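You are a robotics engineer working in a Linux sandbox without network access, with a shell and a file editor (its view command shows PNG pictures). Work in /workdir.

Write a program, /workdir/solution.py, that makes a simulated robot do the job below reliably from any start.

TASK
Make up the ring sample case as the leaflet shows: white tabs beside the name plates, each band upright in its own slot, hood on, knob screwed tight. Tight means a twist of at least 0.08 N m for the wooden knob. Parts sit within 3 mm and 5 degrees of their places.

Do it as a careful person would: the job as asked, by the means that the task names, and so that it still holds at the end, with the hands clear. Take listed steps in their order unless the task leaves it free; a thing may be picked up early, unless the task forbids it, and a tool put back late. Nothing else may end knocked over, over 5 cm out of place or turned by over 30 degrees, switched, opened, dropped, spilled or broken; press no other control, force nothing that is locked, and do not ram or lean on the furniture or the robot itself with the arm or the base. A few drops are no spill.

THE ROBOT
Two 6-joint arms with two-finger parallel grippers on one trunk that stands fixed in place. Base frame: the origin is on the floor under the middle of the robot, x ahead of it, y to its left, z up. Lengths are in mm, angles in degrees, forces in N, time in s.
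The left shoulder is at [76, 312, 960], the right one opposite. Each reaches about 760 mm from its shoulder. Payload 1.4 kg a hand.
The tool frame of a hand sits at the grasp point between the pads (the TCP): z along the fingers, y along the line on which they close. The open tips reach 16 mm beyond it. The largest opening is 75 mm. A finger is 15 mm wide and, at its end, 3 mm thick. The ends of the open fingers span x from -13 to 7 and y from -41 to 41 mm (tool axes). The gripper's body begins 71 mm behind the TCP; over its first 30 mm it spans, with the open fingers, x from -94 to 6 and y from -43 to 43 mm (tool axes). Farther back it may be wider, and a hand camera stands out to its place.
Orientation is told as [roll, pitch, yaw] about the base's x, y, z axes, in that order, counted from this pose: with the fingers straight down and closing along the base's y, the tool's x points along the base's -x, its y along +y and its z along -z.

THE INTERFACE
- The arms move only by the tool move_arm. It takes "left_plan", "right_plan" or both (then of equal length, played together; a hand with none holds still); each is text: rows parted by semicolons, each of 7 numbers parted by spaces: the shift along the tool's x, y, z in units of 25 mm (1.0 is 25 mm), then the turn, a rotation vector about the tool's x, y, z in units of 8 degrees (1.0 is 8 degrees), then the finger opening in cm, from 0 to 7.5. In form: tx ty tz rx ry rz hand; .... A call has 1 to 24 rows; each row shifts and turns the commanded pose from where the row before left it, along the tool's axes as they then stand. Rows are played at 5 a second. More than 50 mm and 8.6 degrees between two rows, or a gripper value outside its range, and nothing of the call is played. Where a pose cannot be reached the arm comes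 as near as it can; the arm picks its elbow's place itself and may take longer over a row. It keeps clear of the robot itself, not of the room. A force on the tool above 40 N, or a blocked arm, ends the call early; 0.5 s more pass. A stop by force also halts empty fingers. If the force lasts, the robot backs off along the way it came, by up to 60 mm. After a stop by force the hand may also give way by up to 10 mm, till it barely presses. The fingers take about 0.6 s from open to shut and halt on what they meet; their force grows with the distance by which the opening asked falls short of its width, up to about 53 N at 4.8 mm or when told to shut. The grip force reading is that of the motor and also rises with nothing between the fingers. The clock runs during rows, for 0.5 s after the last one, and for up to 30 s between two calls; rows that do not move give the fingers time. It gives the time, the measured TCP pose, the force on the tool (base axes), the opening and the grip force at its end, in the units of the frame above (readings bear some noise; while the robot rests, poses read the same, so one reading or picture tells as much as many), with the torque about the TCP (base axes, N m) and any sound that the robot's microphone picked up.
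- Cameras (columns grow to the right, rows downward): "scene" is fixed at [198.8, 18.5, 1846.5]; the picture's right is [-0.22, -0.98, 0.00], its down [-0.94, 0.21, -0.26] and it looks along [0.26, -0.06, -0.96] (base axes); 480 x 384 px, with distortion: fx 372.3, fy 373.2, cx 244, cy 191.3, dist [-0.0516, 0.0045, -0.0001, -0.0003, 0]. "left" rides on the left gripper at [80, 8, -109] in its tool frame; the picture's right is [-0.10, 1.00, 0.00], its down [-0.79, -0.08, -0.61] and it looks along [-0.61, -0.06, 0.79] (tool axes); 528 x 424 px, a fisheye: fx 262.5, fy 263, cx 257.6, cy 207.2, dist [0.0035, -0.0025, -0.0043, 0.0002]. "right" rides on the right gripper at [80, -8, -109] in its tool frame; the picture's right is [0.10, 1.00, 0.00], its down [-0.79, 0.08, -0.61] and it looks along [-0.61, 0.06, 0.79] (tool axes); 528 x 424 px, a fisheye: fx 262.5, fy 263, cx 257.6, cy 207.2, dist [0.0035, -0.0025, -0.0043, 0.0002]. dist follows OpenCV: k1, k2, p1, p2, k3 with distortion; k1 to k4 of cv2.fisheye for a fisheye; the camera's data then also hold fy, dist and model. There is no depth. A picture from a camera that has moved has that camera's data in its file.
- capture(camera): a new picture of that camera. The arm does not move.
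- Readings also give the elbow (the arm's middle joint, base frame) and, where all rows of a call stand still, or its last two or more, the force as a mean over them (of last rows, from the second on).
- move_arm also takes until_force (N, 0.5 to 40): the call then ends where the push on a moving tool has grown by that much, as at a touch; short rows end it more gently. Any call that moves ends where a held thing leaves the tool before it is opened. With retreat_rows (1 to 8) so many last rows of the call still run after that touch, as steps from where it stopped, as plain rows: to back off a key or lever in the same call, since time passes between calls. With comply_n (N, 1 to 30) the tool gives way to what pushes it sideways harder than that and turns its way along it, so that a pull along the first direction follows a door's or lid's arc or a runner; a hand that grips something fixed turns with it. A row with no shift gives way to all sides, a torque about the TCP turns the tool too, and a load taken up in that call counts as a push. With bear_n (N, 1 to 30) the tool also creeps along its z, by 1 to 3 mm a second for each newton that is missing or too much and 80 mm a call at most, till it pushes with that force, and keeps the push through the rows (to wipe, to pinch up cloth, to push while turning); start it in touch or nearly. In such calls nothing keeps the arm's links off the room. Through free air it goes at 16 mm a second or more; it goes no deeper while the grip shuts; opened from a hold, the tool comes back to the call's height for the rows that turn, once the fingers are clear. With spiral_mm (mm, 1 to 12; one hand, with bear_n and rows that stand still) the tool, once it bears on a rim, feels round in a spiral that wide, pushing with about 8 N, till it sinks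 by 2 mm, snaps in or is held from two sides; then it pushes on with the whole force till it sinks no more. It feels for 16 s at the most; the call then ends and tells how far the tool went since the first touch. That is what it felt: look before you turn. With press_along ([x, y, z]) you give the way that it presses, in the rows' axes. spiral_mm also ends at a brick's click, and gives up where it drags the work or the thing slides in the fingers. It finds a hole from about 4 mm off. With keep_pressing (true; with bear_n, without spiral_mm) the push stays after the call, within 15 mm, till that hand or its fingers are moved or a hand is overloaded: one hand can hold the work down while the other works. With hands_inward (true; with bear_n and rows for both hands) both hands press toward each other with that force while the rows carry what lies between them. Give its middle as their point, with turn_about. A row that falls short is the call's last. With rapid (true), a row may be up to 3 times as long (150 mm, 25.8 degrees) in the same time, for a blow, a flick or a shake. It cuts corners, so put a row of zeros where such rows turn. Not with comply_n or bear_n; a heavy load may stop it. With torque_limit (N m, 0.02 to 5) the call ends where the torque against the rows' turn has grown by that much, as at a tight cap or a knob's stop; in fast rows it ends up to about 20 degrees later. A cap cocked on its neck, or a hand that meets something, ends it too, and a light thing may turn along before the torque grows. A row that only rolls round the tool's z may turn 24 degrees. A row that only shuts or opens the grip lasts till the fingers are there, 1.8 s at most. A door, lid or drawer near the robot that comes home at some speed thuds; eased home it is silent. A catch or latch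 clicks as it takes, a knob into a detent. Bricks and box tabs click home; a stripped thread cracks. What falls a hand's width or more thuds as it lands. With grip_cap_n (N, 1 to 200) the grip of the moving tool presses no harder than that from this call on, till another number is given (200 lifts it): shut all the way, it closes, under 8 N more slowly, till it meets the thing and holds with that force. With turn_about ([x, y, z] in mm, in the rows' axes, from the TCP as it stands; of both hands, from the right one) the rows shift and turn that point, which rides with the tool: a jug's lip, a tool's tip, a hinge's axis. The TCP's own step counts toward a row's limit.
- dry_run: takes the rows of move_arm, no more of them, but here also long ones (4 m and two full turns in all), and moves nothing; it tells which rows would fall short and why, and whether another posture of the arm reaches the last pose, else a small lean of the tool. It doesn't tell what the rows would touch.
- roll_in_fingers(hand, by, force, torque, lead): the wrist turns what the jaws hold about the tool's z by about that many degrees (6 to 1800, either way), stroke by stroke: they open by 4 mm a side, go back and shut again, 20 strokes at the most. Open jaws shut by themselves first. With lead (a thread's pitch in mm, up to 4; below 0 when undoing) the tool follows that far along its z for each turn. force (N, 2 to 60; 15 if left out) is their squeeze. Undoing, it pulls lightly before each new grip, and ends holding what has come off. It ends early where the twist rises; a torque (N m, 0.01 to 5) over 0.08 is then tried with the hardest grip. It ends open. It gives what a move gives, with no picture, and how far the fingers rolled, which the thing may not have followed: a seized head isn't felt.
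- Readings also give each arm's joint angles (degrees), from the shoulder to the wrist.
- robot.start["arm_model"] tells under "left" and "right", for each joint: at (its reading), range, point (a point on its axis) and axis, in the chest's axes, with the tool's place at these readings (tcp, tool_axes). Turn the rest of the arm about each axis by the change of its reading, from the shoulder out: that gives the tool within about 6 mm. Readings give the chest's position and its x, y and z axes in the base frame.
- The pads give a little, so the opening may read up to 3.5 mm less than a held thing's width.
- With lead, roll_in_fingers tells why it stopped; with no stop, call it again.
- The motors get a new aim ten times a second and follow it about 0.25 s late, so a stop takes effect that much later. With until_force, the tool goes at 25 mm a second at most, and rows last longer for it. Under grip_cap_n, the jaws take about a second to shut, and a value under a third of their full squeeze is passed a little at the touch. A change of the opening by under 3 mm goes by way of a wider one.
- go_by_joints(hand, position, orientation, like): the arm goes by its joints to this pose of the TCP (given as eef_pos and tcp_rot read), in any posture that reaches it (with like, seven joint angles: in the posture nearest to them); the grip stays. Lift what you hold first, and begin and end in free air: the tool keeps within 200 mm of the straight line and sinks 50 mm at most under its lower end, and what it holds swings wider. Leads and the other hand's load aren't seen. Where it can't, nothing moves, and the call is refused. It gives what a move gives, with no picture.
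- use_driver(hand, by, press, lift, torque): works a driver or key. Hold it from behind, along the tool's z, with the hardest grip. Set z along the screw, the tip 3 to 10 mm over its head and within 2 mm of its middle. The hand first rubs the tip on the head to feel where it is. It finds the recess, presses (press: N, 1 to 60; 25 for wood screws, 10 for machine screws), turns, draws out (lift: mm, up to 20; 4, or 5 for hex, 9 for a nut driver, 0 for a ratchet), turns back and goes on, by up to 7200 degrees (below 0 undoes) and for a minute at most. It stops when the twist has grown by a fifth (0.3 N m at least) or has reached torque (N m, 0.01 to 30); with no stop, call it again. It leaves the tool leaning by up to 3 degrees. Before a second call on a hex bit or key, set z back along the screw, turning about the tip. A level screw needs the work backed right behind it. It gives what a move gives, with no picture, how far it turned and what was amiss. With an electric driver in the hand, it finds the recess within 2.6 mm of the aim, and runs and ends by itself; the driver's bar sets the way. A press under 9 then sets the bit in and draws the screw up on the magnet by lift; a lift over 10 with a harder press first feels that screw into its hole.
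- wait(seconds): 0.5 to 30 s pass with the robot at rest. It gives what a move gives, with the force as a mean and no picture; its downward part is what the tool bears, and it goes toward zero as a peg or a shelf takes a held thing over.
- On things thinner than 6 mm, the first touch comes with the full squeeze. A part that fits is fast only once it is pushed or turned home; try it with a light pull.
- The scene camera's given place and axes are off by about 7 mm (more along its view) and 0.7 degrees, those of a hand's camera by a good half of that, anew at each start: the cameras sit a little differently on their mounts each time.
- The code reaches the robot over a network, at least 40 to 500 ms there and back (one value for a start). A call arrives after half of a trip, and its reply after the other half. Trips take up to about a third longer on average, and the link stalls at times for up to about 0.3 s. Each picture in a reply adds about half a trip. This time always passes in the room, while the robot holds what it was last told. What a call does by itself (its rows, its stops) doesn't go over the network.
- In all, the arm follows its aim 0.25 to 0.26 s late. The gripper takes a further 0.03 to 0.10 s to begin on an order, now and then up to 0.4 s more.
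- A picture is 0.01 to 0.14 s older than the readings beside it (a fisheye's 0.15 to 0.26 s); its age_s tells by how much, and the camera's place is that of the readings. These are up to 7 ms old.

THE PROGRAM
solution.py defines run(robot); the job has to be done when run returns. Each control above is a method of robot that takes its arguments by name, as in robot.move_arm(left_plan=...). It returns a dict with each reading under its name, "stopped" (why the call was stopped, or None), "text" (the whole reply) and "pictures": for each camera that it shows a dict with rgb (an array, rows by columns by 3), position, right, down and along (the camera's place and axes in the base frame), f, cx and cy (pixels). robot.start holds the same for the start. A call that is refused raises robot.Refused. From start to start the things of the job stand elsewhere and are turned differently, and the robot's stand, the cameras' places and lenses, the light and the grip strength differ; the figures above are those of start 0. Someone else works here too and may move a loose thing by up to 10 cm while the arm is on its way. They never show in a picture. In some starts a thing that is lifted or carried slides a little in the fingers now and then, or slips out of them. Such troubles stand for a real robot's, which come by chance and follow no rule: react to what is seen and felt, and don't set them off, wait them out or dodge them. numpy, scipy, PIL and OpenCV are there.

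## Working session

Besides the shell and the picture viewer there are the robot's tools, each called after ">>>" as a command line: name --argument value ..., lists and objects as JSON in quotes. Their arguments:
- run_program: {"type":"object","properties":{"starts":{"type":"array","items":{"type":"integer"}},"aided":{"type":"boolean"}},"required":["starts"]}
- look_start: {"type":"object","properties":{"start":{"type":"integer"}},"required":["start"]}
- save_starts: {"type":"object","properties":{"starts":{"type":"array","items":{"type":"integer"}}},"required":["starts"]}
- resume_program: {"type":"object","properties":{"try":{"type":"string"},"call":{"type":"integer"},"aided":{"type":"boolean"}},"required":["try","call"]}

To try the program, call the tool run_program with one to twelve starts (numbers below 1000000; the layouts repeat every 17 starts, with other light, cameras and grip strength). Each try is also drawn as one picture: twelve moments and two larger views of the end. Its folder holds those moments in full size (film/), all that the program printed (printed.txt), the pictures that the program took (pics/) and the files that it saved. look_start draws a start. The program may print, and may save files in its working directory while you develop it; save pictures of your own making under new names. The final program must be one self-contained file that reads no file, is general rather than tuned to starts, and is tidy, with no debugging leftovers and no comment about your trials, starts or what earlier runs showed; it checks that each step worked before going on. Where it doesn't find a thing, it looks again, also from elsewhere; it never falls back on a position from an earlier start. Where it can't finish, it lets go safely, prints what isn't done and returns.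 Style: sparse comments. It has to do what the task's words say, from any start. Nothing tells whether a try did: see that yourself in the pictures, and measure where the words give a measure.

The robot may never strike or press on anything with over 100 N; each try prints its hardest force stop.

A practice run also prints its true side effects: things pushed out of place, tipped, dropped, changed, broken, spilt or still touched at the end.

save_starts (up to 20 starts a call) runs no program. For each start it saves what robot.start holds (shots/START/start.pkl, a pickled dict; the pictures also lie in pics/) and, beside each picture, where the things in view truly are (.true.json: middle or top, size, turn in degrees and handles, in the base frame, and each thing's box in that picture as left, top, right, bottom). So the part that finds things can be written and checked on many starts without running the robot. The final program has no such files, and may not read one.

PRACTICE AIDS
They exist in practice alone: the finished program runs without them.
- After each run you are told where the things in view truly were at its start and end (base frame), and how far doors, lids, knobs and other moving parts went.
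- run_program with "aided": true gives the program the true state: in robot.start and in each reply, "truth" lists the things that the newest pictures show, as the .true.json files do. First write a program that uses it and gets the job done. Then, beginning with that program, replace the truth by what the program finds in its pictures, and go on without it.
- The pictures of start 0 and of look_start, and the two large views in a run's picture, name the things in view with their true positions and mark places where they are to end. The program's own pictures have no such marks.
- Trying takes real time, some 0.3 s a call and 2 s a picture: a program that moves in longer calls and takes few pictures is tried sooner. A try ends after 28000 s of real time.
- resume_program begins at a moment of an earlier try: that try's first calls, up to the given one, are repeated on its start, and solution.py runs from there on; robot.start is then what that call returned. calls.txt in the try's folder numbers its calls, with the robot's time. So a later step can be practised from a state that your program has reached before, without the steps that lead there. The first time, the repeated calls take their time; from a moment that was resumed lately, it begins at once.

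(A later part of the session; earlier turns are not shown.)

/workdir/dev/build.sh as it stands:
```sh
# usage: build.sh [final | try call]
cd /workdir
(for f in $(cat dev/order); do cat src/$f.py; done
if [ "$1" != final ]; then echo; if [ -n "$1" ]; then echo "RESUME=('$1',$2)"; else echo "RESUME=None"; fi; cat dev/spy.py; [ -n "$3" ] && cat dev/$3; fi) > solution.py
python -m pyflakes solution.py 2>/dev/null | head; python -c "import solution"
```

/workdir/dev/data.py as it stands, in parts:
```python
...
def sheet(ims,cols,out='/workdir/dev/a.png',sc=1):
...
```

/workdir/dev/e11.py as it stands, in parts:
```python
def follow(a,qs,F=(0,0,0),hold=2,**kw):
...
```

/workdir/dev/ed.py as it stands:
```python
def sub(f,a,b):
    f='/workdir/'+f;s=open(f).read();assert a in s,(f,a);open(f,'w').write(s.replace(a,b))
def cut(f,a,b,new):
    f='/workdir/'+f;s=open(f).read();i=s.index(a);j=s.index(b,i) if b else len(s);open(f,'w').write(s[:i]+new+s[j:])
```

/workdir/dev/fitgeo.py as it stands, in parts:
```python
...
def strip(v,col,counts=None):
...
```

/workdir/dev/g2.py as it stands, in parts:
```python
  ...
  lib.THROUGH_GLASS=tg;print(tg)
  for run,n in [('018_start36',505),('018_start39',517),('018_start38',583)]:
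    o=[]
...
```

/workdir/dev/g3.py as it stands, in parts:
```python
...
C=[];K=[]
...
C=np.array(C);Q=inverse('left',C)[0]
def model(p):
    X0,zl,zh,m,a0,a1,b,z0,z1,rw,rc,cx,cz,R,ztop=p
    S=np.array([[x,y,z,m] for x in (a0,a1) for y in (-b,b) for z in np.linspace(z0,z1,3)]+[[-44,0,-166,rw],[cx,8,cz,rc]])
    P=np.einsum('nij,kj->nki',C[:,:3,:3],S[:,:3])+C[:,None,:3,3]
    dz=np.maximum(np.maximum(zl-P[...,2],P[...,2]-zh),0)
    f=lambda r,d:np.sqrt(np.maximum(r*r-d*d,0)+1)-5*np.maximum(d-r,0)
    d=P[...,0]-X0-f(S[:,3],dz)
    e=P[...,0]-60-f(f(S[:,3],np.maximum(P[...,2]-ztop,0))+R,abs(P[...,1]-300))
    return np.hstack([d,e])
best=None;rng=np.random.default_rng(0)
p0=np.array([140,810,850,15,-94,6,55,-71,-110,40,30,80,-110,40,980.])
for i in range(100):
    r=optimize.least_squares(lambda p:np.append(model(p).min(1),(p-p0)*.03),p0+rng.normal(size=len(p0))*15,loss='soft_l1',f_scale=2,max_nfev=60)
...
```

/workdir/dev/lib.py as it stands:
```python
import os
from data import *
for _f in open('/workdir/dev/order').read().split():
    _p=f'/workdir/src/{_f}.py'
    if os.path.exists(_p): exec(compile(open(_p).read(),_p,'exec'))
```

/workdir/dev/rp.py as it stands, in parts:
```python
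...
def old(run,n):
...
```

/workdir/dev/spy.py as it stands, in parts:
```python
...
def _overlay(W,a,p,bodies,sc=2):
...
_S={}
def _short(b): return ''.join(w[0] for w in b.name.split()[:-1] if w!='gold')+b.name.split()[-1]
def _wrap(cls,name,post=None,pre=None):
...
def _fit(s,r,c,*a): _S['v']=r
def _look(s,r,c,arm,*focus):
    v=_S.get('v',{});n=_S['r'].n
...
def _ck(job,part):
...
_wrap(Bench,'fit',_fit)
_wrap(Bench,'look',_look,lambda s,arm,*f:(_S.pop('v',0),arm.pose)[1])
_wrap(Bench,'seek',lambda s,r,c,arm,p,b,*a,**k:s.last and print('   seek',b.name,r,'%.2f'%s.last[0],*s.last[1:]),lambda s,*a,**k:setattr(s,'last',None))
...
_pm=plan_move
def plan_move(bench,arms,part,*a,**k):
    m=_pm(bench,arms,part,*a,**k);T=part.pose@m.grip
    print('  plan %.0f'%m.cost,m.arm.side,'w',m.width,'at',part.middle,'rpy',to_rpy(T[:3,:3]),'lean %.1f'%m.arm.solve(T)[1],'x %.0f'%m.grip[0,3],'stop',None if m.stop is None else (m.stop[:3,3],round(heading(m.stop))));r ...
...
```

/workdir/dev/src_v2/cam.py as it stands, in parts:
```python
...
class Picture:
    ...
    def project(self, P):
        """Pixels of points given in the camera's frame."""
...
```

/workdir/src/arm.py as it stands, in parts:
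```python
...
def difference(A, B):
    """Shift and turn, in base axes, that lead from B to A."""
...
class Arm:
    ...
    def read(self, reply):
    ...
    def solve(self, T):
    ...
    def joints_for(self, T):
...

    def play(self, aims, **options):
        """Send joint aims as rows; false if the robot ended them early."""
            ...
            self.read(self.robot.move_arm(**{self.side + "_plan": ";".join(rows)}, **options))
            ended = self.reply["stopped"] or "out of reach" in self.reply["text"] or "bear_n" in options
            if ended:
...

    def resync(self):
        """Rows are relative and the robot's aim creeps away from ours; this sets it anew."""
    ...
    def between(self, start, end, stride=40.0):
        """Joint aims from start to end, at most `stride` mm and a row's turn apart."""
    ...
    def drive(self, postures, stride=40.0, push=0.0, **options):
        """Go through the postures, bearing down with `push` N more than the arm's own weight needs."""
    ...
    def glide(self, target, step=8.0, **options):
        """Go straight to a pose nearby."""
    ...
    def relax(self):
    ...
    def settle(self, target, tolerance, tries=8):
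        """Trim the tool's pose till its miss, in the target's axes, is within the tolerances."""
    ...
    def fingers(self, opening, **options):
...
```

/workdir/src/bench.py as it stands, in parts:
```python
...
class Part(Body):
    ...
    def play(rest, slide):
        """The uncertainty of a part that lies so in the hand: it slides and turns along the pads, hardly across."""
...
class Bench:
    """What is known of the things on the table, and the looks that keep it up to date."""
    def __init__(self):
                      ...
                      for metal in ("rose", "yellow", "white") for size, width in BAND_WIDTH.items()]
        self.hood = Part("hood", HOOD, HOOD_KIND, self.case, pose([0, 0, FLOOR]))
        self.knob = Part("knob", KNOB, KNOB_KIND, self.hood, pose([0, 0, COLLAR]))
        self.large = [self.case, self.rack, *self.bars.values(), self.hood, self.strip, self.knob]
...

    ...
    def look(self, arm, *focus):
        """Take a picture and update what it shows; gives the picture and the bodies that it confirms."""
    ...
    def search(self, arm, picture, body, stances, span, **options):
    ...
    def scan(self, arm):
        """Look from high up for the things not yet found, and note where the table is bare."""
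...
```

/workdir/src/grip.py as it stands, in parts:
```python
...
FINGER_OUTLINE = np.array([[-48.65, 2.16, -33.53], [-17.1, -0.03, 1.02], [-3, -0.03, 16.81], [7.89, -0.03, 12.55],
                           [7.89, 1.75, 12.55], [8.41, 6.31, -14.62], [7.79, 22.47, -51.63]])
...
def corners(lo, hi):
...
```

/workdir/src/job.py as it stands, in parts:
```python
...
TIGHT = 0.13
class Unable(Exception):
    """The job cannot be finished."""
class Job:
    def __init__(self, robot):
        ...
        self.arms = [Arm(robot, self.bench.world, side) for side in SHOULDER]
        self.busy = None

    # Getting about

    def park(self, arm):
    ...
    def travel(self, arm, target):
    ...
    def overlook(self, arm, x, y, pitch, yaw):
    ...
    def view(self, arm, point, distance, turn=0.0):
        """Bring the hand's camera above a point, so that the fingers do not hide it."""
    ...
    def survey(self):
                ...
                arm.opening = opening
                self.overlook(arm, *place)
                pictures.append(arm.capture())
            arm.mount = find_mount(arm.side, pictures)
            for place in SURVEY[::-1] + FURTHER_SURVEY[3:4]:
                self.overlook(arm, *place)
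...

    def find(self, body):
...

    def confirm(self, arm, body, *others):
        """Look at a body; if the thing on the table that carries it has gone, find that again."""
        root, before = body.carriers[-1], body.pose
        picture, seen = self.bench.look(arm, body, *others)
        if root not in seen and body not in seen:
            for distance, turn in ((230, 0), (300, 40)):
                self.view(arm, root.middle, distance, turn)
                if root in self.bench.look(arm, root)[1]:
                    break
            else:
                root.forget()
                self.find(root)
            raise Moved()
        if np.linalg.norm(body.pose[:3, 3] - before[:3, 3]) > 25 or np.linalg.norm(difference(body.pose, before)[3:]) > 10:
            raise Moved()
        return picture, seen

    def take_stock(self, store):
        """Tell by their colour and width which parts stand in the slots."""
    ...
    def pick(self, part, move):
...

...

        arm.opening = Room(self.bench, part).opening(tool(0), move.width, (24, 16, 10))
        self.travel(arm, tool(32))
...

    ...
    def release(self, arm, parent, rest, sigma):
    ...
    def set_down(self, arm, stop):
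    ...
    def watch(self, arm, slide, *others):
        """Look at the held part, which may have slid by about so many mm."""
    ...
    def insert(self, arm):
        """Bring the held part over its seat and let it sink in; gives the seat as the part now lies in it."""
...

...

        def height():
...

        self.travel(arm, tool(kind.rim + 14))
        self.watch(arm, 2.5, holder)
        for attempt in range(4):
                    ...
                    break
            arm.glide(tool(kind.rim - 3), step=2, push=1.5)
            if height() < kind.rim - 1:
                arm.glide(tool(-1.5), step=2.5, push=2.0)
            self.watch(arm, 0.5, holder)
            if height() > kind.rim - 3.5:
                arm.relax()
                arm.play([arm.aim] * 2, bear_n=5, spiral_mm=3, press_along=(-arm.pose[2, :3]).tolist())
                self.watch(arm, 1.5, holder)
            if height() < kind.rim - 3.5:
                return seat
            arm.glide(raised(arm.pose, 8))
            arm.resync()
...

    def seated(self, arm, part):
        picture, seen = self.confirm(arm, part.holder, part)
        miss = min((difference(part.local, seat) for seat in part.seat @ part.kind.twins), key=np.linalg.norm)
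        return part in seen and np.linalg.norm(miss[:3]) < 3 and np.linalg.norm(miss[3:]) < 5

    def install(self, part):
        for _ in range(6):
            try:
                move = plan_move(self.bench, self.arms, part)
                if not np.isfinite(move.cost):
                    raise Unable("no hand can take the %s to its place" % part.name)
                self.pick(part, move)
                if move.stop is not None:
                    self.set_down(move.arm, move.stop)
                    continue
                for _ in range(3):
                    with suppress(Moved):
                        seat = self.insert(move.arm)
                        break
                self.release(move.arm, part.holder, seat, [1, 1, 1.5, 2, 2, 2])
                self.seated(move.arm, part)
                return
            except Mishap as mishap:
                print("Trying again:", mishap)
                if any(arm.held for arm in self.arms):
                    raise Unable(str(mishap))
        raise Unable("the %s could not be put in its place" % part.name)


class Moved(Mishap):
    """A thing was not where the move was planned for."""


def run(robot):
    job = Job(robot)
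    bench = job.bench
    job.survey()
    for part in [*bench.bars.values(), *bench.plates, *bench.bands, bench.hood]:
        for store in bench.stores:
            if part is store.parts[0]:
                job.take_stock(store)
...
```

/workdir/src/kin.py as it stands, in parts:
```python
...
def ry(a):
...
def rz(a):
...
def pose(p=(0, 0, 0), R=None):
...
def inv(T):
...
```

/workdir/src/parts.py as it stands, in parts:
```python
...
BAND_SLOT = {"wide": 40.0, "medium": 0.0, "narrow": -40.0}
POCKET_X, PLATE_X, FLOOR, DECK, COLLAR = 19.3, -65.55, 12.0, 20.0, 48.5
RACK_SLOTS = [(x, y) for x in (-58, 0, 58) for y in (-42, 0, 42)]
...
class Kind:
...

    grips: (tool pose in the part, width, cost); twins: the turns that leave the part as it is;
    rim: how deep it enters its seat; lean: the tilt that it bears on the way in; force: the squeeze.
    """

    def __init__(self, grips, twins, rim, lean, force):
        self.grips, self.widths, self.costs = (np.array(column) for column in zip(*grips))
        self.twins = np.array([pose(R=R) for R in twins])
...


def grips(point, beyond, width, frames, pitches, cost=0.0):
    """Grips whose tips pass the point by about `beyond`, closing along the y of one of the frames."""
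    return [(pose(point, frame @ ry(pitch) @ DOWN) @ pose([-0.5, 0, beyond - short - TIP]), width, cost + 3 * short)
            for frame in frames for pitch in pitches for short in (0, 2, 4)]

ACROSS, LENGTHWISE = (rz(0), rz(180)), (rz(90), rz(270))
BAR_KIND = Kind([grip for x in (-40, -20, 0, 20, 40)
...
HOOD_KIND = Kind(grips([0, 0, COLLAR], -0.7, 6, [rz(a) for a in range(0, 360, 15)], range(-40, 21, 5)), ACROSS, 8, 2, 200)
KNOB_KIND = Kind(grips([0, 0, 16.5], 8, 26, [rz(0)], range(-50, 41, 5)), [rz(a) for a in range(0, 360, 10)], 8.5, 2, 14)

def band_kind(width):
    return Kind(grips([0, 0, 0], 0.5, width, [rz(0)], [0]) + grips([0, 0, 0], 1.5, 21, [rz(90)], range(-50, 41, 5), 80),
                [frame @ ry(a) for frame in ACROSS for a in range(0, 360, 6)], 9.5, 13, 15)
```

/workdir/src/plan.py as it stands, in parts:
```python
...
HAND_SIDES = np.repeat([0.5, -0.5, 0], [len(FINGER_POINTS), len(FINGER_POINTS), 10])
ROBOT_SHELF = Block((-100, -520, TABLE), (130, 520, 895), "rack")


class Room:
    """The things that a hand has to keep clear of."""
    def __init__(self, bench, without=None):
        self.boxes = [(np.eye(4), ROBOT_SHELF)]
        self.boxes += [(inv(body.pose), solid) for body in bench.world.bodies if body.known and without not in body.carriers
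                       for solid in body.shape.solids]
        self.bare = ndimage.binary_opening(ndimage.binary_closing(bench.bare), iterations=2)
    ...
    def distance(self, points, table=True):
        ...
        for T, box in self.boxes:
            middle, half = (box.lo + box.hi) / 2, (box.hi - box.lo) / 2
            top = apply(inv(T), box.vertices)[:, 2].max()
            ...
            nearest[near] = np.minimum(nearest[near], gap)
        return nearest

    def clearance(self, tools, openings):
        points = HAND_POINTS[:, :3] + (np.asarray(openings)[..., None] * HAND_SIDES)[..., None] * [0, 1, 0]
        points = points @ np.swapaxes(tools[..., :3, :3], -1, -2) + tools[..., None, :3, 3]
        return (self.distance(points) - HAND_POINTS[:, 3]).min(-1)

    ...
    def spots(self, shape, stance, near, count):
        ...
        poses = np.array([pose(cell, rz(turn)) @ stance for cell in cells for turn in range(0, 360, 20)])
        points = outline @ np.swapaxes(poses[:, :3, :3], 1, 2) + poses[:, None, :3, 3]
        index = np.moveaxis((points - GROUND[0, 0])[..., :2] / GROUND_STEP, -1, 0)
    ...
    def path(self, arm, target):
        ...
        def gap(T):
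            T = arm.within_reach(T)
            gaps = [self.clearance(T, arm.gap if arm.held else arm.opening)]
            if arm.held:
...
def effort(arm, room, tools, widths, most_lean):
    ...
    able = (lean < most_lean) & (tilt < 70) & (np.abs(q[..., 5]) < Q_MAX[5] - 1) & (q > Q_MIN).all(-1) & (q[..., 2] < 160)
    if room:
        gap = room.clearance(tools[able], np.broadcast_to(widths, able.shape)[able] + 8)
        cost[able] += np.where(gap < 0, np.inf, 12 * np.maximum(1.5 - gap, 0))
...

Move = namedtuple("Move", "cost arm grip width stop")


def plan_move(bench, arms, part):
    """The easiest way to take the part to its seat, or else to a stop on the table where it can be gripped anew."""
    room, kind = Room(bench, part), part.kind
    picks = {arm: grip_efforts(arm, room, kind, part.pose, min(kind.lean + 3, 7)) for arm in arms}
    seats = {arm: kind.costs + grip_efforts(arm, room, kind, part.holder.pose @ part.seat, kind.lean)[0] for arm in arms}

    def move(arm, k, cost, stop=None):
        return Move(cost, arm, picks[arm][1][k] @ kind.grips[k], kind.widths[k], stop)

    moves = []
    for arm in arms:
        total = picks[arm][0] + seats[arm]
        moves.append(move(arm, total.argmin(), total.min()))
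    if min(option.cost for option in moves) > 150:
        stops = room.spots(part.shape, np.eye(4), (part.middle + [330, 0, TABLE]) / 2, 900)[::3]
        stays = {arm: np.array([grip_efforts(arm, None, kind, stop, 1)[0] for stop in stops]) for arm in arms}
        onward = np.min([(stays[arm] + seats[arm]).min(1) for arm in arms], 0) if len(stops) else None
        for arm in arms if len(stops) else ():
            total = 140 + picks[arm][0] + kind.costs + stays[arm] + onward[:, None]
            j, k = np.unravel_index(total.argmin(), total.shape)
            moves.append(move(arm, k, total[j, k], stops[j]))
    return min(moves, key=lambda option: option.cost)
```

```bash
cd /workdir/dev; cat > st.py <<'E'
import sys,re,glob
for f in sorted(glob.glob('/workdir/runs/%s*/out.txt'%sys.argv[1])):
    print(f.split('/')[3])
    for sec in open(f).read().split('=====')[1:]:
        L=sec.split('\n');rels=[re.sub(r'\s+',' ',l.split('rel')[1]) for l,n in zip(L,L[1:]+['']) if ' rel ' in l and ' rel ' not in n]
        if len(sys.argv)>2 and not re.search(sys.argv[2],L[0]): continue
        print('  %-14s'%L[0].split(' call')[0].replace(' gold','')[:14],*rels[-2:],'spiral' if 'sank' in sec or 'spiral' in sec else '','F'*sec.count('settle False'))
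E
python st.py 018_start3[68]
```

```text
018_start36
   green bar      [ 0.1 -0.8 1. -0.2 0.3 -0. ]  [-0.3 -0.4 0.6 0.8 0.8 0.1]  
   red bar        [ 0.4 -0.7 1.3 -0.2 0.1 -0. ]  [ 0.3 -0.4 1.3 0.5 0.5 -0. ]  
   blue bar       [-0.6 0.4 1.5 0.2 0.3 0.1]  [-0.6 0.4 1.5 -0.2 0.4 0.1]  
   white plate    [-0.4 0.5 0.5 0.1 0.1 -0.1]  [-0.1 -0.1 0.2 -0.5 0. -0.1]  
   yellow plate   [ 0.4 0.4 2. 0.1 -0. -0.1]  [-0.2 -0. 0.5 -0.1 0.2 2.4]  
   rose plate     [-0.4 0.8 1. 0.2 -0.2 0. ]  [-0.3 0.7 0.6 -0.4 -0. 0.5]  F
   wide rose ban  [4. 0.4 1.7 0.2 0.8 0.2]  [ 0.5 -0.9 0.9 -1.9 -0. 0.5]  
   medium rose b  [-0.1 -0.4 0.3 -0.3 0.1 -0.1]  [ 0.1 -0.6 -0.1 -2.3 -0. 0.6]  
   narrow rose b  [ 0.8 -0.7 0.1 0. 0.1 -0.1]  [ 0.3 1.9 0.2 -1.6 -0. 0. ]  
   wide yellow b  [-1.4 -0.8 1.7 -0.3 0.1 0.1]  [-0.2 -0.8 -0.3 -1.5 0. 0.2]  
   medium yellow  [ 0.1 0. 0.4 0.1 0. -0.1]  [ 0.1 -0.1 -0.3 -3. 0. -0.6]  
   narrow yellow  [-1.2 -0.4 1. 0. 0.1 0.2]  [-0.1 -0.7 -0.3 -3.6 0. -0.6]  
   wide white ba  [-0. -0.6 1.3 -0.1 -0.1 -0. ]  [0. 0. 0. 0. 0. 0.]  
   medium white   [-0.4 -0.3 1.3 -0.1 0.2 -0. ]  [-0.4 1.2 -0.9 -1.1 0. -1.7]  
   narrow white   [-1.7 -0.5 1.8 -0.1 0.2 -0. ]  [-0. -0.1 -0.3 0.1 0. 0.1]  
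   hood           [ 2.6 0.5 15.7 0.5 -0.3 0.8]  [ 3.7 3.1 15.5 0.9 -0.3 0.6]  
018_start38
   green bar      [ 0.6 -0.3 1.4 -0.3 -0.2 0. ]  [ 0.6 -0.2 0.4 0.1 0.7 0.1]  
   red bar        [ 0.5 -0.7 1.1 -0.1 -0. -0. ]  [ 0.5 -0.5 1. -0. 0.6 0. ]  
   blue bar       [-0.5 -0.5 0.9 -0. 0.6 0.2]  [-0.6 -0.3 1. 0.5 0.6 0.2]  
   white plate    [ 1.7 -0.4 2.8 0.3 0.5 0.3]  [-0.1 -0.8 0.5 -0.4 0.5 -0.3]  
   yellow plate   [ 0.2 -0.4 1.4 0.1 0. 0.1]  [-0.1 0.1 0.6 1.3 0.3 -0.2]  F
   rose plate     [ 0.1 0.6 2.4 -0.1 -0.1 0.1]  [-0.1 0.5 0.2 -0.2 0.4 0.5]  F
   wide rose ban  [ 0.1 -0.3 2.7 -0.4 -0.3 -0.3]  [ 0.8 -0.9 0.7 -0.4 -0. 0.8]  
   medium rose b  [-0.9 3.9 5.6 -0.3 -0.2 0.3]  [-0.8 2.3 5.7 -0.2 -0.1 -0. ]  F
   narrow rose b  [-0.2 -0.6 1.5 -0.2 0.2 -0.2]  [ 0. 0. 0. -0. -0. -0.]  
   wide yellow b  [ 0.3 -0.1 3.9 0.2 0.3 -0.2]  [ 0.7 -0.1 0.8 0.3 -0. 0.6]  
   medium yellow  [ 1.8 -0.3 0.7 -0.1 0.2 -0.3]  [ 1.1 -0.1 1.1 -1.9 0. -1.1]  
   narrow yellow  [2.1 0. 1.3 0.1 0. 0. ]  [ 1.7 -0. 0.6 -0.1 0. 0.5]  
   wide white ba  [ 0.8 -1.4 2. 0.1 0.1 -0.2]  [ 0.7 0.1 0.8 -0.2 0. 0.1]  
   medium white   [-2.3 1.9 4.2 0.7 2.8 1.7]  [ 0. 0. 0. -0. -0. 0.] spiral F
   narrow white   [ 0.3 -0.3 2.7 -0.1 -0.2 -0.2]  [-0.5 -0.5 -1.4 -0.4 0. -0.9]  
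   hood           [ 1. 2.7 15.7 0.3 -0.3 -0.5]  [ 3.8 3.2 11.6 -0.1 -0.9 -0.7]  
```

```bash
cd /workdir/dev; cat > g4.py <<'E'
from rp import *
import re
b=Bench();S={x.name:x.shape for x in b.world.bodies};ims=[]
for run in ('018_start36','018_start38','018_start39'):
    for sec in open('/workdir/runs/%s/out.txt'%run).read().split('=====')[1:]:
        nm=sec.split(' call')[0].strip()
        if 'band' not in nm: continue
        ln=re.findall(r' look (\d+) .*',sec)[-1];ag=re.findall(r' look .*',sec)[-1][-4:]
        l,p=old(run,int(ln));c=p.project(apply(inv(l['camera']),l['poses'][nm][:3,3])).astype(int)
        im=np.clip(cv2.resize(p.rgb[c[1]-28:c[1]+28,c[0]-28:c[0]+28],None,fx=3,fy=3,interpolation=cv2.INTER_CUBIC),0,255)
        T=inv(l['camera'])@l['poses'][nm]
        for x in p.project(apply(T,S[nm].solids[0].edges(inv(T)[:3,3])[0])): cv2.circle(im,tuple(((x-c+28.5)*3).astype(int)),0,(0,255,255),-1)
        cv2.putText(im,ag,(2,14),0,.5,(255,255,0));ims.append(im)
sheet(ims,9)
E
python g4.py
```

```text
(no output)
```

View /workdir/dev/a.png

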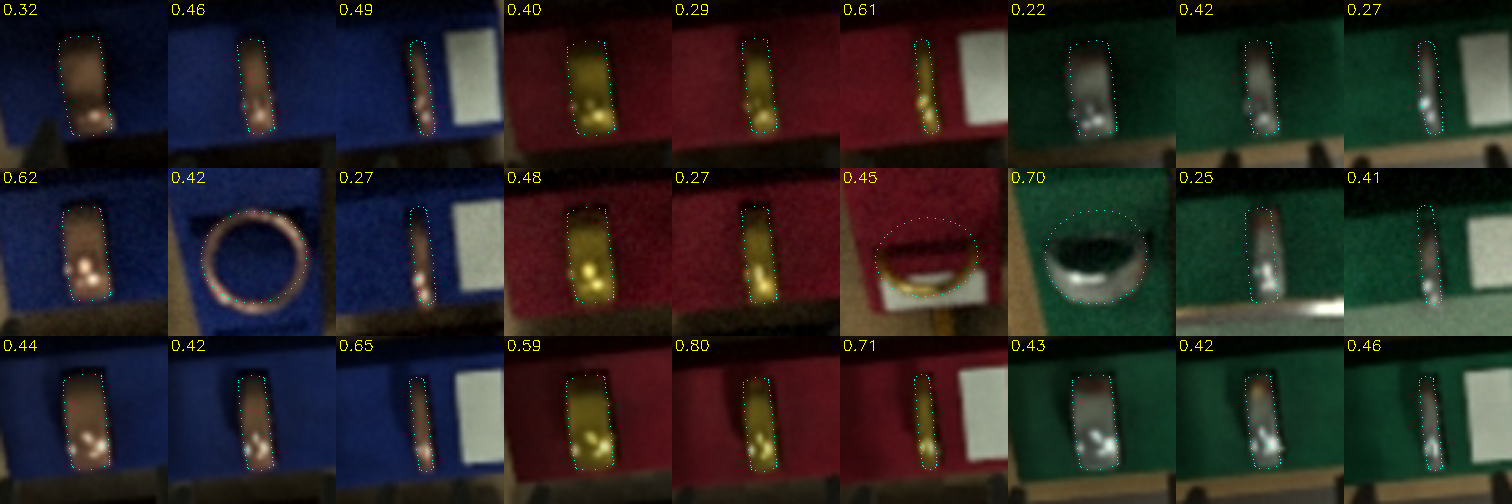

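```bash
cd /workdir; python - <<'E'
import sys; sys.path.insert(0,'dev')
from ed import *
sub('src/parts.py','''    grips: (tool pose in the part, width, cost); twins: the turns that leave the part as it is;
    rim: how deep it enters its seat; lean: the tilt that it bears on the way in; force: the squeeze.
''','''    grips: (tool pose in the part, width, room for the fingers, cost); twins: the turns that leave the part
    as it is; rim: how deep it enters its seat; lean: the tilt that it bears on the way in; force: the squeeze.
''')
sub('src/parts.py','self.grips, self.widths, self.costs =','self.grips, self.widths, self.margins, self.costs =')
sub('src/parts.py','width, cost + 3 * short)','width, 24, cost + short)')
cut('src/parts.py','ACROSS, LENGTHWISE =','HOOD_KIND','''def shallow_grips(point, depth, width, margin, frames, cost):
    """Grips whose tips dip by `depth` below the point, with the part that dips centred on it."""
    outline = np.vstack([np.linspace(a, b, 30) for a, b in zip(FINGER_OUTLINE[:4], FINGER_OUTLINE[1:])]) * [1, 0, 1]
    result = []
    for pitch in range(-50, 41, 5):
        x, _, z = ry(pitch) @ DOWN @ outline.T
        dipped = x[z < z.min() + depth]
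        tool = pose([-(dipped.min() + dipped.max()) / 2, 0, -z.min() - depth], ry(pitch) @ DOWN)
        result += [(pose(point, frame) @ tool, width, margin, cost) for frame in frames]
    return result


ACROSS, LENGTHWISE = (rz(0), rz(180)), (rz(90), rz(270))
BAR_KIND = Kind([grip for x in (-40, -20, 0, 20, 40) for grip in grips([x, 0, 10], 0, 30, ACROSS, range(-50, 41, 5), x * x / 150)]
                + shallow_grips([52.25, 0, 20], 6.5, 15.5, 5.5, LENGTHWISE, 120), [rz(0)], 8, 4, 25)
PLATE_KIND = Kind(grips([0, 0, 14], 1, 4, ACROSS, range(-50, 41, 5))
                  + grips([0, 0, 14], 1, 30, LENGTHWISE, range(-50, 41, 5), 30), [rz(0)], 8, 10, 20)
''')
sub('src/parts.py','range(-50, 41, 5), 80)','range(-50, 41, 5), 40)')
sub('src/parts.py','10)], 8.5, 2, 14)','10)], 2.5, 2, 14)')
sub('src/parts.py','COLLAR = 19.3, -65.55, 12.0, 20.0, 48.5','COLLAR, THREAD = 19.3, -65.55, 12.0, 20.0, 48.5, 6.0')
sub('src/bench.py','pose([0, 0, COLLAR]))','pose([0, 0, COLLAR + THREAD]))')

cut('src/plan.py','ROBOT_SHELF =','class Room','''HAND_BALLS = np.vstack([np.insert(corners((-74, -48, -71), (-4, 48, -20)), 3, 15, 1), np.insert(corners((-74, -48, -54), (-4, 48, -37)), 3, 15, 1),
                        [[89, 0, -112, 16], [-44, 0, -166, 42]]])
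ROBOT_BOXES = np.array([[(-100, -400, 800), (162, 400, 847)], [(0, 255, 800), (108, 345, 1000)], [(0, -345, 800), (108, -255, 1000)]])


def box_distance(points, lo, hi):
    outside = np.maximum(lo - points, points - hi)
    return np.linalg.norm(np.maximum(outside, 0), axis=-1) + np.minimum(outside.max(-1), 0)


def carried(poses, points):
    return points @ np.swapaxes(poses[..., :3, :3], -1, -2) + poses[..., None, :3, 3]


def body_clearance(tools):
    """How far the hand stays from the robot's own shelf and arm bases."""
    balls = carried(tools, HAND_BALLS[:, :3])
    return (np.min([box_distance(balls, *box) for box in ROBOT_BOXES], 0) - HAND_BALLS[:, 3]).min(-1)


''')
sub('src/plan.py','''        self.boxes = [(np.eye(4), ROBOT_SHELF)]
        self.boxes += [(inv(body.pose), solid) for body in bench.world.bodies if body.known and without not in body.carriers
                       for''','''        self.boxes = [(body.pose, solid) for body in bench.world.bodies if body.known and without not in body.carriers
                      for''')
cut('src/plan.py','            middle, half = (box','        return nearest','''            near = box_distance(points, *np.percentile(apply(T, box.vertices), [0, 100], axis=0)) < 50
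            nearest[near] = np.minimum(nearest[near], box_distance(apply(inv(T), points[near]), box.lo, box.hi))
''')
sub('src/plan.py','''        points = points @ np.swapaxes(tools[..., :3, :3], -1, -2) + tools[..., None, :3, 3]
        return (self.distance(points) -''','''        return (self.distance(carried(tools, points)) -''')
sub('src/plan.py','outline @ np.swapaxes(poses[:, :3, :3], 1, 2) + poses[:, None, :3, 3]','carried(poses, outline)')
sub('src/plan.py','else arm.opening)]','else arm.opening), body_clearance(T)]')
sub('src/plan.py','''    if room:
''','''    gap = np.minimum(body_clearance(tools[able]), body_clearance(pose(32 * UP) @ tools[able]))
    cost[able] += np.where(gap < 0, np.inf, 10 * np.maximum(14 - gap, 0))
    if room:
''')
sub('src/plan.py','"cost arm grip width stop"','"cost arm grip width margin stop"')
sub('src/plan.py','kind.widths[k], stop)','kind.widths[k], kind.margins[k], stop)')
sub('src/plan.py','{arm: kind.costs + grip_efforts','{arm: 3 * kind.costs + grip_efforts')
sub('src/plan.py','if min(option.cost for option in moves) > 150:','if min(option.cost for option in moves) > 150 and part in bench.large:')
sub('src/plan.py','min(kind.lean + 3, 7)','min(kind.lean + 3, 9)')

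sub('src/job.py','move.width, (24, 16, 10))','move.width, np.minimum(move.margin, (24, 16, 10)))')
cut('src/job.py','    def confirm','        if np.linalg.norm(body.pose[:3, 3] - before','''    def confirm(self, arm, body, *others):
        """Look at a body; if the thing on the table that carries it has gone, find that again."""
        root, before = body.carriers[-1], body.pose
        picture, seen = self.bench.look(arm, body, *others)
        if not any(root in other.carriers for other in seen):
            if arm.held is self.bench.hood:
                arm = self.arms[arm is self.arms[0]]
            for distance, turn in ((230, 0), (300, 40)):
                self.view(arm, root.middle, distance, turn)
                if root in self.bench.look(arm, root)[1]:
                    break
            else:
                root.forget()
                self.find(root)
            raise Moved()
''')
sub('src/job.py','''                    return
                self.overlook(arm, *place)
                self.bench.scan(arm)
''','''                    return
                if arm.held is not self.bench.hood:
                    self.overlook(arm, *place)
                    self.bench.scan(arm)
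''')
cut('src/job.py','            arm.glide(tool(kind.rim - 3)','            arm.glide(raised(arm.pose, 8))','''            arm.glide(tool(kind.rim - 3), step=2, push=1.5)
            if height() < kind.rim - 1:
                arm.glide(tool(-1.5), step=2.5, push=2.0)
            self.watch(arm, 0.5, holder)
            if not home():
                arm.relax()
                arm.play([arm.aim] * 2, bear_n=5, spiral_mm=3, press_along=(-arm.pose[2, :3]).tolist())
                self.watch(arm, 1.5, holder)
            if home():
                return seat
''')
sub('src/job.py','''        self.travel(arm, tool(kind.rim + 14))
''','''        def home():
            foot = apply(inv(holder.pose @ part.seat) @ part.pose @ inv(seat) @ part.seat, [0, 0, part.shape.lo[2] + 3])
            return height() < 4.5 and abs(foot[1]) < 2 and abs(foot[0]) < 2 + 0.3 * kind.rim

        self.travel(arm, tool(kind.rim + 14))
''')
cut('src/job.py','    def seated',None,'''    def seated(self, arm, part):
        """Whether the part shows in its seat, from where the hand is or else from closer by."""
        for turn in (None, 70, -70, 0):
            if turn is not None:
                self.view(arm, part.middle, 180, turn)
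            if part in self.confirm(arm, part.holder, part)[1]:
                miss = min((difference(part.local, seat) for seat in part.seat @ part.kind.twins), key=np.linalg.norm)
                return np.linalg.norm(miss[:3]) < 3.5 and np.linalg.norm(miss[3:]) < 6
        return False

    def install(self, part):
        for _ in range(8):
            arm = next((arm for arm in self.arms if arm.held), None)
            try:
                if not arm:
                    move = plan_move(self.bench, self.arms, part)
                    if not np.isfinite(move.cost):
                        raise Unable("no hand can take the %s to its place" % part.name)
                    arm = move.arm
                    self.pick(part, move)
                if move.stop is not None:
                    self.set_down(arm, move.stop)
                    continue
                seat = self.insert(arm)
                if part is self.bench.knob:
                    self.stroke(arm)
                self.release(arm, part.holder, seat, [1, 1, 1.5, 2, 2, 2])
                if self.seated(arm, part):
                    return
                print("NOT SEATED", part.name)
                return
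            except Mishap as mishap:
                print("Trying again:", mishap)
                if arm.held and arm.gap < 0.4 * arm.held_width:
                    raise Unable(str(mishap))
        raise Unable("the %s could not be put in its place" % part.name)

    # The knob

    def sweep(self, arm, tool, step):
        """The tool's poses as it turns about the stud, as far as the arm can follow."""
        stud = self.bench.hood.pose[:3, 3]
        tools = np.array([about(stud, rz(step * k)) @ tool for k in range(55)])
        able = np.isfinite(effort(arm, None, tools, 0, 0.5)) & (np.abs(arm.solve(tools)[0][:, 5]) < 106)
        return tools[:1 + np.argmin(np.append(able[1:], False))]

    def stroke(self, arm):
        """Turn the knob between the fingers clockwise; gives the angle, and whether the twist ended the turn."""
        start = arm.pose
        tools = self.sweep(arm, start, -4)[1:]
        postures = [arm.joints_for(raised(T, -k / 90)) for k, T in enumerate(tools)]
        stopped = bool(postures) and not arm.drive(postures, push=1.0, torque_limit=0.12)
        return (heading(start) - heading(arm.pose) + 20) % 360 - 20, stopped

    def twist_felt(self, arm):
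        return np.mean([self.robot.wait(seconds=0.5)[arm.side + "_moment"][2] for _ in range(5)])

    def tighten(self):
        knob, hood = self.bench.knob, self.bench.hood
        options = []
        for arm in self.arms:
            x, y, _ = knob.middle - SHOULDER[arm.side]
            for grip, *_ in grips([0, 0, 16.5], 8, 26, [rz(np.degrees(np.arctan2(y, x)))], (0, -5, -10, -15, -20))[::3]:
                tools = self.sweep(arm, self.sweep(arm, pose(knob.pose[:3, 3]) @ grip, 4)[-1], -4)
                options.append((len(tools) - 80 * (1 + grip[2, 2]) + 4 * (arm is self.busy), arm, tools[min(2, len(tools) - 1)]))
        _, arm, grip = max(options, key=lambda option: option[0])
        grip, left, firm = shifted(grip, -knob.pose[:3, 3]), THREAD, 0

        def tool(height):
            return shifted(grip, apply(hood.pose, [0, 0, COLLAR + left + height]))

        arm.opening = 50.0
        self.travel(arm, tool(28))
        for _ in range(40):
            knob.put(hood, pose([0, 0, COLLAR + left]), [0.5, 0.5, 3, 0, 0, 0])
            self.confirm(arm, knob)
            print("   knob", left, knob.local[2, 3] - COLLAR)
            if firm == 2:
                break
            arm.glide(tool(0))
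            arm.settle(tool(0), [0.5, 0.5, 1, 0.7, 0.7, 2])
            arm.fingers(0, grip_cap_n=KNOB_KIND.force)
            if arm.gap < 22:
                raise Unable("the knob is not on the stud")
            angle, stopped = self.stroke(arm)
            left = max(left - angle / 360, 0)
            if stopped:
                arm.drive([arm.joints_for(T) for T in self.sweep(arm, arm.pose, -3)[:7]], push=0.1)
            felt = self.twist_felt(arm)
            print("   stroke", angle, stopped, felt, difference(arm.pose @ inv(grip), hood.pose))
            firm = firm + 1 if stopped and felt > TIGHT else 0
            arm.fingers(50.0)
            arm.drive([arm.joints_for(T) for T in self.sweep(arm, tool(4), -8)[int(max(angle, 0) / 8)::-1]])
            arm.resync()
        arm.glide(raised(arm.pose, 40))

    def work(self):
        bench = self.bench
        while self.todo:
            part = self.todo[0]
            for store in bench.stores:
                if part is store.parts[0] and not part.known:
                    self.take_stock(store)
            try:
                self.install(part)
            except Unable as trouble:
                print("NOT DONE", trouble)
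                arm = self.busy
                point = arm.pose[:3, 3] * [1, 1, 0] + [0, 0, TABLE]
                if arm.held:
                    arm.held = None
                    part.forget()
                    arm.fingers(arm.gap + 10)
                    arm.glide(raised(arm.pose, 40))
                    for distance, turn in ((300, 0), (200, 50), (200, -50)):
                        self.view(arm, point, distance, turn)
                        bench.look(arm)
                if part in bench.large:
                    return
            self.todo.pop(0)
        self.tighten()
        self.park(self.busy)


class Moved(Mishap):
    """A thing was not where the move was planned for."""


def run(robot):
    job = Job(robot)
    job.survey()
    job.work()
''')
sub('src/job.py','''        self.busy = None
''','''        self.busy = None
        self.todo = [*self.bench.bars.values(), *self.bench.plates, *self.bench.bands, self.bench.hood, self.bench.knob]
''')
cut('dev/spy.py','def _look','def _ck','''def _rel(b,tag):
    if hasattr(b,'seat') and b.known and b.holder.known:
        m=min((np.append(D[:3,3],rotvec(D[:3,:3])) for D in inv(b.holder.pose@b.seat)@b.pose@b.kind.twins),key=np.linalg.norm)
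        if np.linalg.norm(m[:3])<30: print('     '+tag,m)
def _prelook(s,arm,*focus):
    _S.pop('v',0);W=s.world
    A={k:v for k,v in arm.__dict__.items() if k in ('side','mount','gain','q','lag','gap','aim','opening')}
    pickle.dump(dict(arm=A,x=W.x,P=W.P.astype(np.float32),bare=s.bare,bodies=[(getattr(b.parent,'name',getattr(b.parent,'side',None)),b.rest) for b in W.bodies],held=arm.held and arm.held.name,focus=[b.name for b in focus]),open('l%04d.pkl'%(_S['r'].n+1),'wb'))
    return arm.pose
def _look(s,r,c,arm,*focus):
    v=_S.get('v',{});n=_S['r'].n
    print(' look',n,arm.side[0],'corr',difference(arm.pose,c)[:3],' '.join('%s:%.2f'%(_short(b),x) for b,x in v.items()),*(['held',s.world.x[arm.held.block],'gap',arm.gap] if arm.held else []))
    if focus: _rel(focus[-1],'rel')
    cv2.imwrite('o%04d.jpg'%n,_overlay(s.world,arm,r[0],set(v)|set(focus))[:,:,::-1].astype(np.uint8),[1,80])
''')
sub('dev/spy.py',"_wrap(Bench,'look',_look,lambda s,arm,*f:(_S.pop('v',0),arm.pose)[1])","_wrap(Bench,'look',_look,_prelook)\n_wrap(Arm,'glide',lambda s,r,c,*a,**k:s.held and 'push' in k and _rel(s.held,'enc1'),lambda s,*a,**k:s.held and k.get('push')==1.5 and _rel(s.held,'enc0'))\n_wrap(Job,'tighten',None,lambda s:_ck(s,s.bench.case))")
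E
sh dev/build.sh; cd dev; export OMP_NUM_THREADS=1; (python p1.py 17 18 19 20 21 22 23 24 25 > /tmp/a.txt 2>&1 &  python p1.py 26 27 28 29 30 31 32 33 > /tmp/b.txt 2>&1; wait); cut -c1-200 /tmp/a.txt /tmp/b.txt | grep -v '^[0-9]' | tail -60
```

```text
    l341XS l9 l1 r21 r13 r9 l3 l12 l3 l4 l3 l7 l17 l5 l5 r2 r3 t 4.4
    l190S r22 l4 r41 r12 r8 l8 l6 l3 l13 l5 l11 l24 l12 l5 r3 r3 t 4.0
    l7 l0 r16 r0 r0 r0 l126X l3 l3 l126X l3 l3 l126X l3 l3 r0 l0 t 0.6
    l6 l8 l13 r3 r1 r0 l35 l38 l7 l20 l9 l25 l34 l4 l3 r4 r6 t 0.4
    l144S l3 l0 r8 r10 r14 l8 l76 l3 l5 l9 l134X l78 l3 l16 r5 r5 t 3.6
    l0 l3 l1 r7 r10 r6 l3 l3 l3 l3 l3 l4 l3 l3 l3 r0 r0 t 0.5
    l0 l0 l24 r6 r11 r28 l3 l3 l3 l3 l3 l3 l3 l3 l3 l0 l4 t 0.4
    l0 l264XS l0 r4 r3 r1 l5 l5 l5 l5 l5 l3 l3 l3 l3 r0 l0 t 3.7
    l0 l0 l0 r10 r20 r8 l3 l7 l3 l3 l3 l7 l7 l3 l3 r6 l8 t 0.4
    l10 l19 l22 r2 r1 r17 l7 l7 l3 l3 l5 l16 l11 l5 l4 r0 l10 t 0.5
    r18 l19 l0 r32 r32 r33 l4 l9 l3 l3 l3 l14 l10 l3 l3 r0 r0 t 0.5
    l0 l0 l0 r12 r9 r7 l3 l9 l3 l3 l3 l9 l9 l3 l3 r3 l6 t 0.4
    r0 l2 l1 r1 r4 r9 l3 l3 l3 l3 l3 l4 l3 l3 l7 r0 r0 t 0.5
    l8 l140S l1 r9 r5 r1 l3 l3 l3 l4 l3 l4 l9 l4 l3 r0 r0 t 5.3
    l1 l0 l0 r1 r4 r6 l3 l3 l3 l3 l3 l3 l3 l3 l3 r0 r0 t 0.4
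    r7 l0 r7 r0 r0 r0 l3 l3 l3 l3 l3 l5 l3 l3 l3 r0 r0 t 0.5
    l142S r37 l4 r5 r1 r0 l8 l3 l3 l4 l3 l3 l3 l3 l3 r3 r4 t 3.9
```

```bash
cd /workdir/dev; python - <<'E'
from ed import *
cut('dev/g3.py',"def model","for i in range","""def model(p):
    X0,zl,zh,m,ym,rw,rc,cx,cz,R,ztop,b,zb=p
    S=HAND_POINTS.copy();S[:,1]+=50*HAND_SIDES;S[:,3]=m;S[32]=[cx,8,cz,rc];S[33,3]=rw;S[34:,1]*=b/43;S[34:,2]+=zb
    P=np.einsum('nij,kj->nki',C[:,:3,:3],S[:,:3])+C[:,None,:3,3]
    dz=np.hypot(np.maximum(np.maximum(zl-P[...,2],P[...,2]-zh),0),np.maximum(P[...,1]-ym,0))
    f=lambda r,d:np.sqrt(np.maximum(r*r-d*d,0)+1)-5*np.maximum(d-r,0)
    d=P[...,0]-X0-f(S[:,3],dz)
    e=P[...,0]-60-f(f(S[:,3],np.maximum(P[...,2]-ztop,0))+R,abs(P[...,1]-300))
    return np.hstack([d,e])
best=None;rng=np.random.default_rng(0)
p0=np.array([160,810,850,20,400,40,30,80,-110,40,980.,43,0])
""")
E
python g3.py
```

```text
[ 128.1  797.8  856.4   32.4  418.2   40.    42.1   85.5 -141.7   29.1  980.    62.4   34.3] 731.213653228547
[-23.3  -9.8  -2.4   0.    2.4   7.5  34.3] [ 0  0  2  3  0  0  0  0  0  0  0  3  0  2  0  0  0  0  0  3  0  0  0  0  0  0  0  1  0  0  0  0 15  0 12  8  7  4 32  7 30  5  0  0  0  0  0  0  0  0  0  0  0  0  0  0  0  0  0  0  0  0  0  0  0  0
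  0  0  0  0  0  0  0  0  4]
(150, -90, -30, 765) 238.0 -11.0 34 [ -29.5   19.5  138.7   31.7  -28.5 -110. ]
(150, -90, 0, 810) 262.0 -10.0 34 [-46.7   9.  137.2  33.7  -0.  -90.3]
(150, 60, -30, 810) 286.0 -11.0 32 [-41.3   4.2 144.2  13.   24.   50.4]
(280, -120, 0, 810) 254.0 -14.0 34 [ -18.1   -6.3  153.1   33.2   -0.  -110. ]
(280, -120, 30, 765) 262.0 -10.0 35 [-42.2  21.2 159.    2.2  29.9 -85.3]
(280, -30, 30, 810) 198.0 9.0 38 [-22.1  25.9 130.7  52.5   7.9 -14. ]
(280, 0, 0, 765) 198.0 -17.0 74 [ -8.2   7.4 155.5  17.1  -0.    0.1]
(400, 0, 30, 765) 150.0 -23.0 11 [ 42.1  35.6 130.4  43.8   3.3  -5.7]
(400, 0, 30, 810) 198.0 11.0 3 [ 35.8  32.1 119.8  58.2   0.1  -0.2]
(400, 60, -30, 765) 230.0 10.0 40 [ 17.6   5.9 157.7   9.5  29.3  76.2]
(400, 90, -30, 765) 238.0 -10.0 36 [ 17.2  15.1 145.4  29.7  28.3 110.9]
(400, 90, 30, 765) 262.0 34.0 41 [ 56.5  29.5 140.1  22.  -27.8  66.1]
```

```bash
cd /workdir; python - <<'E'
import sys; sys.path.insert(0,'dev')
from ed import *
sub('src/plan.py','np.where(gap < 0, np.inf, 10 * np.maximum(14 - gap, 0))','np.where(gap < -14, np.inf, 3 * np.maximum(14 - gap, 0))')
cut('src/plan.py','def plan_move',None,'''def plan_move(bench, arms, part):
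    """The easiest way to take the part to its seat, or else to a stop on the table where it can be gripped anew."""
    room, kind, goal = Room(bench, part), part.kind, part.holder.pose @ part.seat
    picks = {arm: grip_efforts(arm, room, kind, part.pose, min(kind.lean + 3, 9)) for arm in arms}
    seats = {arm: grip_efforts(arm, room, kind, goal, kind.lean) for arm in arms}

    def easiest(costs, stops=None):
        ranked = sorted(((costs[arm][k], arm, k) for arm in arms for k in np.flatnonzero(np.isfinite(costs[arm]))),
                        key=lambda option: option[0])
        for cost, arm, k in ranked[:90:3]:
            grip = picks[arm][1][k] @ kind.grips[k]
            tools = part.pose @ grip, (stops[arm][k] if stops else goal @ seats[arm][1][k]) @ kind.grips[k]
            if all(body_clearance(tool) > 25 or arm.clears_body(tool) for tool in tools):
                return Move(cost, arm, grip, kind.widths[k], kind.margins[k], stops[arm][k] if stops else None)
        return Move(np.inf, *[None] * 5)

    move = easiest({arm: picks[arm][0] + seats[arm][0] + 3 * kind.costs for arm in arms})
    if move.cost < 150 or part not in bench.large:
        return move
    spots = room.spots(part.shape, np.eye(4), (part.middle + [360, 0, TABLE]) / 2, 900)[::5]
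    if not len(spots):
        return move
    stays = {arm: np.array([grip_efforts(arm, None, kind, spot, 1)[0] for spot in spots]) for arm in arms}
    onward = np.min([(stays[arm] + seats[arm][0] + 3 * kind.costs).min(1) for arm in arms], 0)
    legs = {arm: 140 + picks[arm][0] + kind.costs + stays[arm] + onward[:, None] for arm in arms}
    detour = easiest({arm: legs[arm].min(0) for arm in arms}, {arm: spots[legs[arm].argmin(0)] for arm in arms})
    return min(move, detour, key=lambda option: option.cost)
''')
cut('src/arm.py','    def play','            ended = self','''    def rows(self, aims):
        poses = [forward(self.side, aim) for aim in [self.aim] + aims]
        steps = [inv(a) @ b for a, b in zip(poses, poses[1:])]
        rows = [(*step[:3, 3] / 25, *rotvec(step[:3, :3]) / 8, self.opening / 10) for step in steps]
        return {self.side + "_plan": ";".join(" ".join("%.5f" % value for value in row) for row in rows)}

    def clears_body(self, T):
        """Ask the robot whether the hand can come down to a pose without meeting the robot itself."""
        aims = [*np.linspace(self.aim, self.joints_for(shifted(T, [120, 0, 100])), 6)[1:]]
        aims += [self.joints_for(raised(T, height)) for height in (36, 18, 0)]
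        text = self.robot.dry_run(**self.rows(aims))["text"]
        return "robot's body" not in text or not any(row in text.split("(")[0] for row in "678")

    def play(self, aims, **options):
        """Send joint aims as rows; false if the robot ended them early."""
        aims = [aim for a, b in zip([self.aim] + aims, aims) for aim in self.between(a, b, 49)]
        for first in range(0, len(aims), 24):
            rows, self.aim = self.rows(aims[first:first + 24]), aims[first:first + 24][-1]
            self.read(self.robot.move_arm(**rows, **options))
''')
sub('dev/spy.py',';T=part.pose@m.grip','\n    if not m.arm: return m\n    T=part.pose@m.grip')
E
sh dev/build.sh
```

```text
(no output)
```

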